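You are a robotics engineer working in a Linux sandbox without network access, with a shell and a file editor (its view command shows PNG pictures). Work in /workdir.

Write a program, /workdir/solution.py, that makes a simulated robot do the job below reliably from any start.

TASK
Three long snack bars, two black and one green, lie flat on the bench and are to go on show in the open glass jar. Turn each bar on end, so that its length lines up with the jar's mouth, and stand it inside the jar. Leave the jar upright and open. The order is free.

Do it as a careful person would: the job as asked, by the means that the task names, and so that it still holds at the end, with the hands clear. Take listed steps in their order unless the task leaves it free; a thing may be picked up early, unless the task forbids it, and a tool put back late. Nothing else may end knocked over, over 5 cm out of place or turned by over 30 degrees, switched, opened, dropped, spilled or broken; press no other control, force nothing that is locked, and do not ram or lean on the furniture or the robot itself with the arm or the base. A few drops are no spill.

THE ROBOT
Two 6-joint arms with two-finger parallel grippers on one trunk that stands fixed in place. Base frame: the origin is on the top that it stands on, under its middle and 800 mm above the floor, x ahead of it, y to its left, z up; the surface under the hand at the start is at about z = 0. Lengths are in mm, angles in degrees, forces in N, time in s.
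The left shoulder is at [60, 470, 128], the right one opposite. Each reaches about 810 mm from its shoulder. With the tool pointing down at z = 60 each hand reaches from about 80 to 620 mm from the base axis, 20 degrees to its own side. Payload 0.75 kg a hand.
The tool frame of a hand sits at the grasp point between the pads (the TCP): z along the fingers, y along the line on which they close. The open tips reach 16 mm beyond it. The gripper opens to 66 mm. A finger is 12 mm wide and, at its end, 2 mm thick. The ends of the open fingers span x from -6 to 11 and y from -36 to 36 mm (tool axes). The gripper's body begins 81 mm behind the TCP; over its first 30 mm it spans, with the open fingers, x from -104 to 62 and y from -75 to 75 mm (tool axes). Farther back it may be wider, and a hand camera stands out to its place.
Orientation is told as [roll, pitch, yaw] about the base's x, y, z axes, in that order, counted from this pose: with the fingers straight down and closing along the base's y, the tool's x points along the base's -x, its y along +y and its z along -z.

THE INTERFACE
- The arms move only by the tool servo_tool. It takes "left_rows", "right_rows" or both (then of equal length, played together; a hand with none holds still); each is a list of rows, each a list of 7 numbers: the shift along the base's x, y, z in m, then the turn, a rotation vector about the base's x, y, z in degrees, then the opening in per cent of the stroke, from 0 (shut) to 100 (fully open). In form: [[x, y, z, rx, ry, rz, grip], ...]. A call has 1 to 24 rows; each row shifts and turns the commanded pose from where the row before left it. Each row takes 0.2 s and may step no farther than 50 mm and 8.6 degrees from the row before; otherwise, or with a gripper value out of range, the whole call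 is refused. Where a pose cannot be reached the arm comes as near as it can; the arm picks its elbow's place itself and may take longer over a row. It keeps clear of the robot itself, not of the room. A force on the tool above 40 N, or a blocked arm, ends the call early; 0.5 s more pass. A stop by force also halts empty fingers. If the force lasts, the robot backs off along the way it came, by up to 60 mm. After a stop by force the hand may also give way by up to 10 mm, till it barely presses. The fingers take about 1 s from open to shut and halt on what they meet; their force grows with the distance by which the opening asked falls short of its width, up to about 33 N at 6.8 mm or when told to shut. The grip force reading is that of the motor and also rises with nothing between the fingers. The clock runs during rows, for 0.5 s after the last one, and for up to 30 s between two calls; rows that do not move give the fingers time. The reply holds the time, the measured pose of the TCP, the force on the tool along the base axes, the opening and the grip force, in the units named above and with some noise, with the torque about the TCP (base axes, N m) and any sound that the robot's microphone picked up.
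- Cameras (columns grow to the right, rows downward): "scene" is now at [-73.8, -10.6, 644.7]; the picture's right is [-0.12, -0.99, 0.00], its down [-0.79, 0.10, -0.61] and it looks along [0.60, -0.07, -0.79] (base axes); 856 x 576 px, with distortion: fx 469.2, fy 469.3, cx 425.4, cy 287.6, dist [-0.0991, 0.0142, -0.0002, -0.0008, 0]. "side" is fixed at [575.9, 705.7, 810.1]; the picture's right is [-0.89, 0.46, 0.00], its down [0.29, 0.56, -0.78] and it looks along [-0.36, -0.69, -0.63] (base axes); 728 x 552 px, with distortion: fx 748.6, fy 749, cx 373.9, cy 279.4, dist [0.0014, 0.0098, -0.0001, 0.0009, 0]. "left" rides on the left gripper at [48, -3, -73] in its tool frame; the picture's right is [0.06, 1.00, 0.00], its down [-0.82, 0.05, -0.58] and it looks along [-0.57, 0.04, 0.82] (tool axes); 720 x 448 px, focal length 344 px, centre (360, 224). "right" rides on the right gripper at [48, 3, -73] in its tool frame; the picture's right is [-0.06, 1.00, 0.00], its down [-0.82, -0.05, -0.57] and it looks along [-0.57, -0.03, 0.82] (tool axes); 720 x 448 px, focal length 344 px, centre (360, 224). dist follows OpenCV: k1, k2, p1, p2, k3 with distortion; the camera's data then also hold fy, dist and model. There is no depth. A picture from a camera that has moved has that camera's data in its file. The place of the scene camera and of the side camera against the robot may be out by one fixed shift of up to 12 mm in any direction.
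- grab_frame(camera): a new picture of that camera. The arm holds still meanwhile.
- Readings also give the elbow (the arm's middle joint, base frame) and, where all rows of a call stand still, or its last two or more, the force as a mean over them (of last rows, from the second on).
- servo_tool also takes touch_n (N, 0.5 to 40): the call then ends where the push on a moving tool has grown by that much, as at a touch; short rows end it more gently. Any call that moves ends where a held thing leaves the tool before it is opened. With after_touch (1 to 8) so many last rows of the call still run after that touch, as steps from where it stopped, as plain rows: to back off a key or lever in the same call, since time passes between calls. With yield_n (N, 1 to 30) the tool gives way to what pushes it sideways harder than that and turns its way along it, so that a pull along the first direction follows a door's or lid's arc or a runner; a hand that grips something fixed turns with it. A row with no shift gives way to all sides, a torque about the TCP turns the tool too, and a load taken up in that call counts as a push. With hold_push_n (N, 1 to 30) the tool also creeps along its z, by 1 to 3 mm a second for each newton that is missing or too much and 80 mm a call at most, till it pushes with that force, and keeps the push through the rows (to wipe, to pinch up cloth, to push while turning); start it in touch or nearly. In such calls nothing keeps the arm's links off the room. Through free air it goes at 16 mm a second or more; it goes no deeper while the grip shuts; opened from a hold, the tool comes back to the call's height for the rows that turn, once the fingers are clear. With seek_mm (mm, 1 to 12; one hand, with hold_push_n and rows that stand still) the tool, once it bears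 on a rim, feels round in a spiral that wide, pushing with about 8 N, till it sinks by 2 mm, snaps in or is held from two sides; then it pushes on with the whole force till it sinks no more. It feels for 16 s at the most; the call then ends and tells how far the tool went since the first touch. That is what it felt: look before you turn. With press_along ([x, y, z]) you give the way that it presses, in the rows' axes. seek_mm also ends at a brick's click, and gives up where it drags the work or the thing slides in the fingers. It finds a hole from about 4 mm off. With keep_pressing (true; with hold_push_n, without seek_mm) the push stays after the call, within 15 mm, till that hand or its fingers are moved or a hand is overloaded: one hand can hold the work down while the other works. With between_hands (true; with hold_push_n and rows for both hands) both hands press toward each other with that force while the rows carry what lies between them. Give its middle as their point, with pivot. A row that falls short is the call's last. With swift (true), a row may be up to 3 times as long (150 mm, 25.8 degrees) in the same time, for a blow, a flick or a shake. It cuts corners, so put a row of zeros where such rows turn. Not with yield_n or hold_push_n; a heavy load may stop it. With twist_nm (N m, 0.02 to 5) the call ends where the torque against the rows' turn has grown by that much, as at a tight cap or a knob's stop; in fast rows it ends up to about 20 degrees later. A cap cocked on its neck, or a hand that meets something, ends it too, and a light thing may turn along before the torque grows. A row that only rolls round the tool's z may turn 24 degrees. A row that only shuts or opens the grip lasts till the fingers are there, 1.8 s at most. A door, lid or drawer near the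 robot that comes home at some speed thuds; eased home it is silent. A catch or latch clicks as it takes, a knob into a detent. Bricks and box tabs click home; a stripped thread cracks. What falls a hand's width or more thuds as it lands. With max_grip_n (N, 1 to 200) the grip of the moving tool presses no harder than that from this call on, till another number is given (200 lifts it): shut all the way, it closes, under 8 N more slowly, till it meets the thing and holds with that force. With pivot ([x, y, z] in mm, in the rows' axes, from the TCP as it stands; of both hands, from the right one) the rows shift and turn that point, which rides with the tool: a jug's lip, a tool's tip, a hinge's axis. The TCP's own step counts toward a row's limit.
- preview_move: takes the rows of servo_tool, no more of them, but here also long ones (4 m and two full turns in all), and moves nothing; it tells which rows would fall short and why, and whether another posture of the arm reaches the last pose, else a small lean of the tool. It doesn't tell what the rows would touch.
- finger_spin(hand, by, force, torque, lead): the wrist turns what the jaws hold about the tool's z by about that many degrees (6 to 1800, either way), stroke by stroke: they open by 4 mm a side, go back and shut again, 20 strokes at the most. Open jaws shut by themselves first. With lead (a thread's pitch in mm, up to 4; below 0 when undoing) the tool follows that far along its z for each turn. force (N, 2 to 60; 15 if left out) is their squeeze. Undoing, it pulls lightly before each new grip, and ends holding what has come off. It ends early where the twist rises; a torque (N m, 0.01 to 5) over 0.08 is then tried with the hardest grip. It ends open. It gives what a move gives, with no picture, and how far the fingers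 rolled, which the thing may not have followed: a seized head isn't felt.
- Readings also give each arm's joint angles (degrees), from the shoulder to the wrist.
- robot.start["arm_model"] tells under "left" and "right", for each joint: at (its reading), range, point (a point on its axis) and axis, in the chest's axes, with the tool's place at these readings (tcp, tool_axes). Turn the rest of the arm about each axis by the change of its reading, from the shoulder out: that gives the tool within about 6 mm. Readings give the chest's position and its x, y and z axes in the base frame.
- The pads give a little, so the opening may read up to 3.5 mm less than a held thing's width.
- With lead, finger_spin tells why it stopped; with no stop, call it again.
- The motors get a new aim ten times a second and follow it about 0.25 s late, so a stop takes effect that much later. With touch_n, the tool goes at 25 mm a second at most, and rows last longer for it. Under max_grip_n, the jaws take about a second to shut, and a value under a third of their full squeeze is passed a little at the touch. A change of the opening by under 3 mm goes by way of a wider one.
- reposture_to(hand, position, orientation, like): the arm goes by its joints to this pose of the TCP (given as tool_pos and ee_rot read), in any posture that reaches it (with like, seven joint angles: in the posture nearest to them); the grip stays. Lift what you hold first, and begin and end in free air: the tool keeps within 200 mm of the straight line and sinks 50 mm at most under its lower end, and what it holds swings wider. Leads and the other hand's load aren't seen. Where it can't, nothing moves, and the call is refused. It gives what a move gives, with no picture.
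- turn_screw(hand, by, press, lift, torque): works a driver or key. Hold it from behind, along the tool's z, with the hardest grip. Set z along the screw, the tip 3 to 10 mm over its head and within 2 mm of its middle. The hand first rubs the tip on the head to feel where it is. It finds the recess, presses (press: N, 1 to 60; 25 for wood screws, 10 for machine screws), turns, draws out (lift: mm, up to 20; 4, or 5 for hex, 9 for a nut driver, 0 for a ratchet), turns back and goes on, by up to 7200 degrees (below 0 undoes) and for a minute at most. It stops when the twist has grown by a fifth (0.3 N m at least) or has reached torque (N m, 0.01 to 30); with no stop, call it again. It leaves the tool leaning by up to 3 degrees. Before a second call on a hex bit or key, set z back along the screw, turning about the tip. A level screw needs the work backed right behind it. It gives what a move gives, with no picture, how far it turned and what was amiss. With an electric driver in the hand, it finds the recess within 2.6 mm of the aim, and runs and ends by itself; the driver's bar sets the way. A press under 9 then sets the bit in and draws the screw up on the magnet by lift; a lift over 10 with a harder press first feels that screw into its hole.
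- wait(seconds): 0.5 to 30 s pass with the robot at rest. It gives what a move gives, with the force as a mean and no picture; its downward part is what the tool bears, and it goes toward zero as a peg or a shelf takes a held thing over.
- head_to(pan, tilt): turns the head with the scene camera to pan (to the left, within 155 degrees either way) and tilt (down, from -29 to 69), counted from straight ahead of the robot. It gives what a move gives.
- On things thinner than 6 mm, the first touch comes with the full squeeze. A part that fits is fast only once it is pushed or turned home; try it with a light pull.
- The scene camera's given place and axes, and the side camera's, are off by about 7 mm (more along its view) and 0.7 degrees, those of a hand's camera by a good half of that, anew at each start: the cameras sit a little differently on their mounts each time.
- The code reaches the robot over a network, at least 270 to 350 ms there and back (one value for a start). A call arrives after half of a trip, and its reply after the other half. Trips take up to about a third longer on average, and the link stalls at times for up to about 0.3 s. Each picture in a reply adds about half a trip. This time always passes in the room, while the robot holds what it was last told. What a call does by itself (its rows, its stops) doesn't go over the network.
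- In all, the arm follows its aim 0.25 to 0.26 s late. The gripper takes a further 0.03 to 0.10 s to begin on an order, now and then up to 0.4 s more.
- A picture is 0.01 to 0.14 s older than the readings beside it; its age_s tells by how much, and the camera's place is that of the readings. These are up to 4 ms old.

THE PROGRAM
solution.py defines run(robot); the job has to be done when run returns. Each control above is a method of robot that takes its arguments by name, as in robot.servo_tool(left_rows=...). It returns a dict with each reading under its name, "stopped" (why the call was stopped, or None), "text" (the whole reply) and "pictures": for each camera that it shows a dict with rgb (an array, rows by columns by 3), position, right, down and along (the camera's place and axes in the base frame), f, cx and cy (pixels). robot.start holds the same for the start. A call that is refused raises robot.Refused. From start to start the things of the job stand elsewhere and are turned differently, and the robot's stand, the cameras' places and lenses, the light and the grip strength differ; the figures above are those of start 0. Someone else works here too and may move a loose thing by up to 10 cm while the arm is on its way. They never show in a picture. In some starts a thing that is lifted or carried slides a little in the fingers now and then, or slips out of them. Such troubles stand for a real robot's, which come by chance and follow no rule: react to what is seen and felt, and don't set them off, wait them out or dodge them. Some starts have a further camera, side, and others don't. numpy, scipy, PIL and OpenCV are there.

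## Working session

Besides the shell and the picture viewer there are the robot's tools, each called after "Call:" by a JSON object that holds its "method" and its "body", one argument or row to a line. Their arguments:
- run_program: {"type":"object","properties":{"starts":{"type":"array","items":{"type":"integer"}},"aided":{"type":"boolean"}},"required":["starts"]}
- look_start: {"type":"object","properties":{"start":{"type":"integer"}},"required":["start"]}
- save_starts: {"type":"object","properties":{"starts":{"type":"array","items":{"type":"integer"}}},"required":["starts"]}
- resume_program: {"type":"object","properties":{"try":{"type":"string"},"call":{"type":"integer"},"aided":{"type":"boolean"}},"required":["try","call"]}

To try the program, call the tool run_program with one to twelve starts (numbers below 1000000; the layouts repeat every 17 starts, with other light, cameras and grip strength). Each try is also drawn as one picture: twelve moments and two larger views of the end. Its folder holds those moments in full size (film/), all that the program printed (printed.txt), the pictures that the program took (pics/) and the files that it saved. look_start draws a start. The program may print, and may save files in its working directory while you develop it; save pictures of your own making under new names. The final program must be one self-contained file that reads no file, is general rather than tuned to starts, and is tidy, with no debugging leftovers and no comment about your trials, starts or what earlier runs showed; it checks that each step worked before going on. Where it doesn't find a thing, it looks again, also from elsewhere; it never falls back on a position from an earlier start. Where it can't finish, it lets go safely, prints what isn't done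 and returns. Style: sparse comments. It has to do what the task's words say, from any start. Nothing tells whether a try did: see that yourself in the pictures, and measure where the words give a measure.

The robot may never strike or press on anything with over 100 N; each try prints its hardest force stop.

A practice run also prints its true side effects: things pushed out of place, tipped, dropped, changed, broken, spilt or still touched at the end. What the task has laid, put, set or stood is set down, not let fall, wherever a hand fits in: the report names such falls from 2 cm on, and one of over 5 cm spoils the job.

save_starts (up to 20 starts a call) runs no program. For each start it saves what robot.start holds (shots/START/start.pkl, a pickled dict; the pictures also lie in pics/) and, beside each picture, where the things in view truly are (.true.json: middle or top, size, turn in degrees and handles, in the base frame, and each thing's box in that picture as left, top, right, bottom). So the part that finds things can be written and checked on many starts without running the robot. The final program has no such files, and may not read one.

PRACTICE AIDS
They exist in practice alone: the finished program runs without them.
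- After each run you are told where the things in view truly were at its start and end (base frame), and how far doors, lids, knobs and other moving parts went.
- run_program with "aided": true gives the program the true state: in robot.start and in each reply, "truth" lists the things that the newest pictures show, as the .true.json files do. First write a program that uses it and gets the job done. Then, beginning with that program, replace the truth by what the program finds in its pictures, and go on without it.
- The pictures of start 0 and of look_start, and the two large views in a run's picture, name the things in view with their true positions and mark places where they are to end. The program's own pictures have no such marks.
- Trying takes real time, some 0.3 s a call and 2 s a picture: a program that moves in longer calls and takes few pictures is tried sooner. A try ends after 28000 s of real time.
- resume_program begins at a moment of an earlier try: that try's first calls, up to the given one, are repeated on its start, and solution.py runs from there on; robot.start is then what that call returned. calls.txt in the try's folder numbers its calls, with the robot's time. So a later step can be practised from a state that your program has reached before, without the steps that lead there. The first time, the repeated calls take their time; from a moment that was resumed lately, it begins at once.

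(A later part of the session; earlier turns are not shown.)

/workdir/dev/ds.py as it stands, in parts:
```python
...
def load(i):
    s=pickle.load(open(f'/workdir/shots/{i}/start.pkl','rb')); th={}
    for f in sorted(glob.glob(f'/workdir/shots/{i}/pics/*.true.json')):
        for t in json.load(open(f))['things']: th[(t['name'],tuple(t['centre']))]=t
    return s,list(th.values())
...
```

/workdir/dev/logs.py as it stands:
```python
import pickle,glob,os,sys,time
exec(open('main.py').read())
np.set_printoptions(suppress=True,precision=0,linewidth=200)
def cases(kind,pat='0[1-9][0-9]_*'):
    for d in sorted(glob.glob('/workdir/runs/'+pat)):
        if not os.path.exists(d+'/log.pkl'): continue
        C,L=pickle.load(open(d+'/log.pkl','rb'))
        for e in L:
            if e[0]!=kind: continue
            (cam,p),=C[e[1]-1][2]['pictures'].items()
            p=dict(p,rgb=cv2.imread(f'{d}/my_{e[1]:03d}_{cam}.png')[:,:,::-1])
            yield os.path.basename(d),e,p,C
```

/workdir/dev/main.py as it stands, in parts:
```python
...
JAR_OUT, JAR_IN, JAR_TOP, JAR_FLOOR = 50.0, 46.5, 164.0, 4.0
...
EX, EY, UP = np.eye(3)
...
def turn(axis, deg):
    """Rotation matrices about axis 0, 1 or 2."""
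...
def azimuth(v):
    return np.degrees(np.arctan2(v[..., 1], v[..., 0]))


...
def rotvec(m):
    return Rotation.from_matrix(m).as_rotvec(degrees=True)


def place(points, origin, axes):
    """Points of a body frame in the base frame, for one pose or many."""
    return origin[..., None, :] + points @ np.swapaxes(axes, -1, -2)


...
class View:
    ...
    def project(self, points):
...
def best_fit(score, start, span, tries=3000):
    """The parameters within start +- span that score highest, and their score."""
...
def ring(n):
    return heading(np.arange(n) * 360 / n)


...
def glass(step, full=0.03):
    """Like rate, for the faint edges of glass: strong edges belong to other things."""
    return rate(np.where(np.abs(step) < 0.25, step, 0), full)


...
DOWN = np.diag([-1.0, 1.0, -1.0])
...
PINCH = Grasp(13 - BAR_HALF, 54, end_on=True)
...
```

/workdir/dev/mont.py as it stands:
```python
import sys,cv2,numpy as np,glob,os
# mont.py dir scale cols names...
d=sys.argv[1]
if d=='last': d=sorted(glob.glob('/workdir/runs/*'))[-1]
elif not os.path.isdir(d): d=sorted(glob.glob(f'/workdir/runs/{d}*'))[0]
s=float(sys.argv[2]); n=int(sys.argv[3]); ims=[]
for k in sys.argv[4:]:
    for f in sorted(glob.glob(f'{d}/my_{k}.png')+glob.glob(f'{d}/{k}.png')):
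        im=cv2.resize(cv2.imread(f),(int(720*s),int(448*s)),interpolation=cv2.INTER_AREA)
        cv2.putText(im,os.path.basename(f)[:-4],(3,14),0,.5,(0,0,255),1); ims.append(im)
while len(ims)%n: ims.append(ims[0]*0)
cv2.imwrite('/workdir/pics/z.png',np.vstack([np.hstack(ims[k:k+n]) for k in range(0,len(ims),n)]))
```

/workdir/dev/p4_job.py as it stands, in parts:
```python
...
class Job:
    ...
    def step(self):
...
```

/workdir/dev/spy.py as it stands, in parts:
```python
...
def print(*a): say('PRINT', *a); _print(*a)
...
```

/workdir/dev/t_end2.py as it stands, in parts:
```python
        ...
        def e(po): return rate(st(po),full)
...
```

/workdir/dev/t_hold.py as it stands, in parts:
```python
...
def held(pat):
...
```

```bash
cd /workdir/dev && cat > t_lean2.py <<'E'
from t_hold import *
np.set_printoptions(precision=1)
last=None; circle=ring(60)
for name,o in held('01[89]*'):
    if name!=last: print('\n'+name[1:3]+name[9:],end=' '); last=name
    s=o[0]; view=s['view']; mouth=s['mouth']; axes=turn(2,azimuth(s['axes'][:,0]))
    def floor(x):
        leaning = turn(0, x[:, 0]) @ turn(1, x[:, 1]) @ axes
        points = place(JAR_IN * circle - (JAR_TOP - JAR_FLOOR) * UP, mouth, leaning)
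        return glass(-view.step(view.dark, points, circle @ axes.T), 0.05)
    lean,q=best_fit(floor,[0,0],[8,8],3000)
    print('| %5.1f %5.1f q %.2f'%(*lean,q),end=' ')
E
python3 t_lean2.py; python3 mont.py 019_start15 1 2 $(python3 - <<'E'
import pickle
C,L=pickle.load(open('/workdir/runs/019_start15/log.pkl','rb')); J=[e[1] for e in L if e[0]=='jar']; print('%03d_right %03d_right'%(J[0],J[1]))
E
)
```

```text
180 |   3.6   3.6 q 0.55 |   4.1   3.0 q 0.47 |  -4.0  -7.8 q 0.32 
181 |  -3.9   0.4 q 0.93 |  -3.6   0.4 q 0.73 |  -2.8   0.6 q 0.56 
182 |   0.2  -2.2 q 0.73 |  -0.2  -1.1 q 0.51 |   0.0  -2.8 q 0.43 
183 |   1.2  -0.7 q 0.83 |   1.4  -0.9 q 0.36 |   1.3   0.1 q 0.36 
186 |  -2.2  -2.1 q 0.73 |  -1.1  -1.7 q 0.20 |  -2.5   4.6 q 0.25 
187 |   2.3   1.2 q 0.51 |   1.9   1.4 q 0.38 |  -1.1   3.9 q 0.21 
188 |  -1.5  -5.3 q 0.80 |  -0.9  -5.0 q 0.66 |  -0.9  -5.0 q 0.50 
189 |  -0.4  -0.0 q 0.83 |  -0.5  -0.0 q 0.55 |  -0.2   0.4 q 0.51 
1911 |   0.4   1.2 q 0.53 |  -0.4   0.9 q 0.42 |  -0.5   1.0 q 0.32 
1914 |   1.4  -3.1 q 0.70 |   1.8  -3.0 q 0.51 |   1.7  -2.4 q 0.36 
1915 |   2.2   3.3 q 0.22 |   3.0   4.8 q 0.21 |   3.0   5.1 q 0.09 
1916 |  -4.9  -1.1 q 0.65 |  -4.9  -1.1 q 0.80 
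193 |   0.8  -1.0 q 0.67 |   0.3  -0.3 q 0.37 |   2.2   4.3 q 0.29 
194 |   1.7  -2.5 q 0.75 |   1.5  -2.8 q 0.54 |   1.6  -2.7 q 0.54 
199 |  -0.7   0.1 q 0.79 |  -0.4   0.3 q 0.50 |  -0.8  -0.3 q 0.52 
```

View /workdir/pics/z.png

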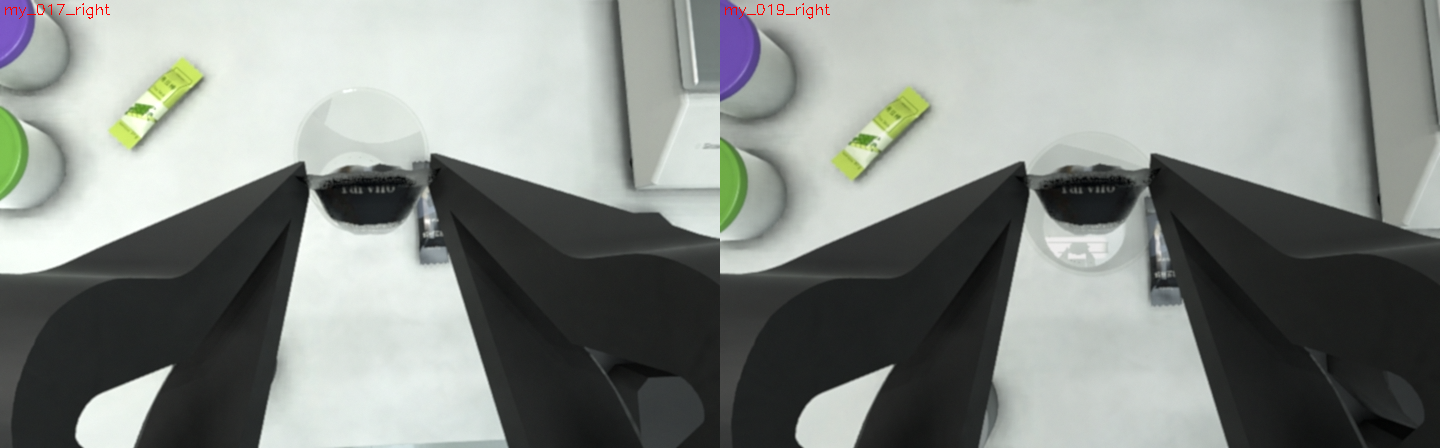

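```bash
cd /workdir/dev && cat > t_pitch.py <<'E'
from t_hold import *
R=[]; first={}
for name,o in held('01[89]*'):
    s=o[3]; t=s['t']; C,L=pickle.load(open('/workdir/runs/'+name+'/log.pkl','rb'))
    az=turn(2,azimuth(s['axes'][:,0])); lean=rotvec(az.T@s['axes'])[1]; first.setdefault(name,lean)
    if abs(lean-first[name])>1.5 or name=='019_start15': continue
    B=s['axes'].T@s['A']@PINCH.load.axes; err=t['tilt']-np.degrees(np.arctan2(-B[2,0],-B[0,0]))
    e1,e2=[e for e in L if e[0]=='bar' and e[1]<s['n']][-2:]
    g=next(c[2] for c in C[e2[1]:] if c[0]=='servo_tool' and c[2][s['side']+'_gripper_width']<40)
    A=Rotation.from_euler('xyz',g[s['side']+'_ee_rot'],degrees=True).as_matrix()@DOWN@PINCH.load.axes
    p=[rotvec(A.T@a)[1] for a in (e1[4][2],e1[5][2],e2[5][2])]
    R.append((err,*p,t['name'][0]=='p'))
R=np.array(R); np.set_printoptions(precision=1)
for k in (0,1):
    M=R[R[:,4]==k]; print(k,len(M),'mean',M[:,:4].mean(0))
    for w in ([0,0,0],[1,0,0],[0,1,0],[0,0,1],[0,.5,.5],[.33,.33,.33],[.5,0,.5],[.5,.5,0]): r=M[:,0]-M[:,1:4]@w; print(w,'mean %.1f sd %.1f'%(r.mean(),r.std()))
print(R[R[:,4]==1])
E
python3 t_pitch.py
```

```text
0 24 mean [-1.9 -3.2  0.1 -3. ]
[0, 0, 0] mean -1.9 sd 1.8
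[1, 0, 0] mean 1.4 sd 2.7
[0, 1, 0] mean -2.0 sd 1.8
[0, 0, 1] mean 1.1 sd 2.0
[0, 0.5, 0.5] mean -0.4 sd 1.9
[0.33, 0.33, 0.33] mean 0.2 sd 2.0
[0.5, 0, 0.5] mean 1.3 sd 2.2
[0.5, 0.5, 0] mean -0.3 sd 2.0
1 12 mean [-0.5 -2.8 -0.1 -2.5]
[0, 0, 0] mean -0.5 sd 3.4
[1, 0, 0] mean 2.3 sd 4.0
[0, 1, 0] mean -0.4 sd 3.4
[0, 0, 1] mean 2.0 sd 3.1
[0, 0.5, 0.5] mean 0.8 sd 3.2
[0.33, 0.33, 0.33] mean 1.3 sd 3.3
[0.5, 0, 0.5] mean 2.1 sd 3.4
[0.5, 0.5, 0] mean 1.0 sd 3.5
[[-2.6 -5.3 -0.1 -3.4  1. ]
 [ 1.2 -7.1 -0.1 -2.5  1. ]
 [-1.6 -2.6 -0.2 -3.   1. ]
 [-5.  -5.3  0.1 -3.1  1. ]
 [-1.2  1.9 -0.1 -1.6  1. ]
 [-3.5 -2.5  0.2 -2.2  1. ]
 [-4.  -1.  -0.3 -2.6  1. ]
 [ 6.1 -0.2 -0.  -1.   1. ]
 [ 3.4 -4.2 -0.5 -2.1  1. ]
 [-0.8 -2.4 -0.3 -3.2  1. ]
 [ 4.3 -3.2 -0.1 -2.8  1. ]
 [-2.1 -1.9  0.2 -2.   1. ]]
```

```bash
cd /workdir/dev && cat > v_in.py <<'E'
from t_hold import *
ims=[]; last=None
for name,o in held('01[89]*'):
    k=k+1 if name==last else 0; last=name
    if k==0: continue
    s=o[0]; c=s['view'].project(s['mouth']).astype(int); c=np.clip(c,85,(630,360))
    im=s['p']['rgb'][c[1]-85:c[1]+85,c[0]-85:c[0]+85,::-1].copy(); cv2.putText(im,f"{name[1:3]}{name[9:]} {k}",(3,14),0,.5,(0,0,255),1); ims.append(im)
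while len(ims)%8: ims.append(ims[0]*0)
cv2.imwrite('/workdir/pics/z.png',np.vstack([np.hstack(ims[k:k+8]) for k in range(0,len(ims),8)]))
E
python3 v_in.py
```

```text
(no output)
```

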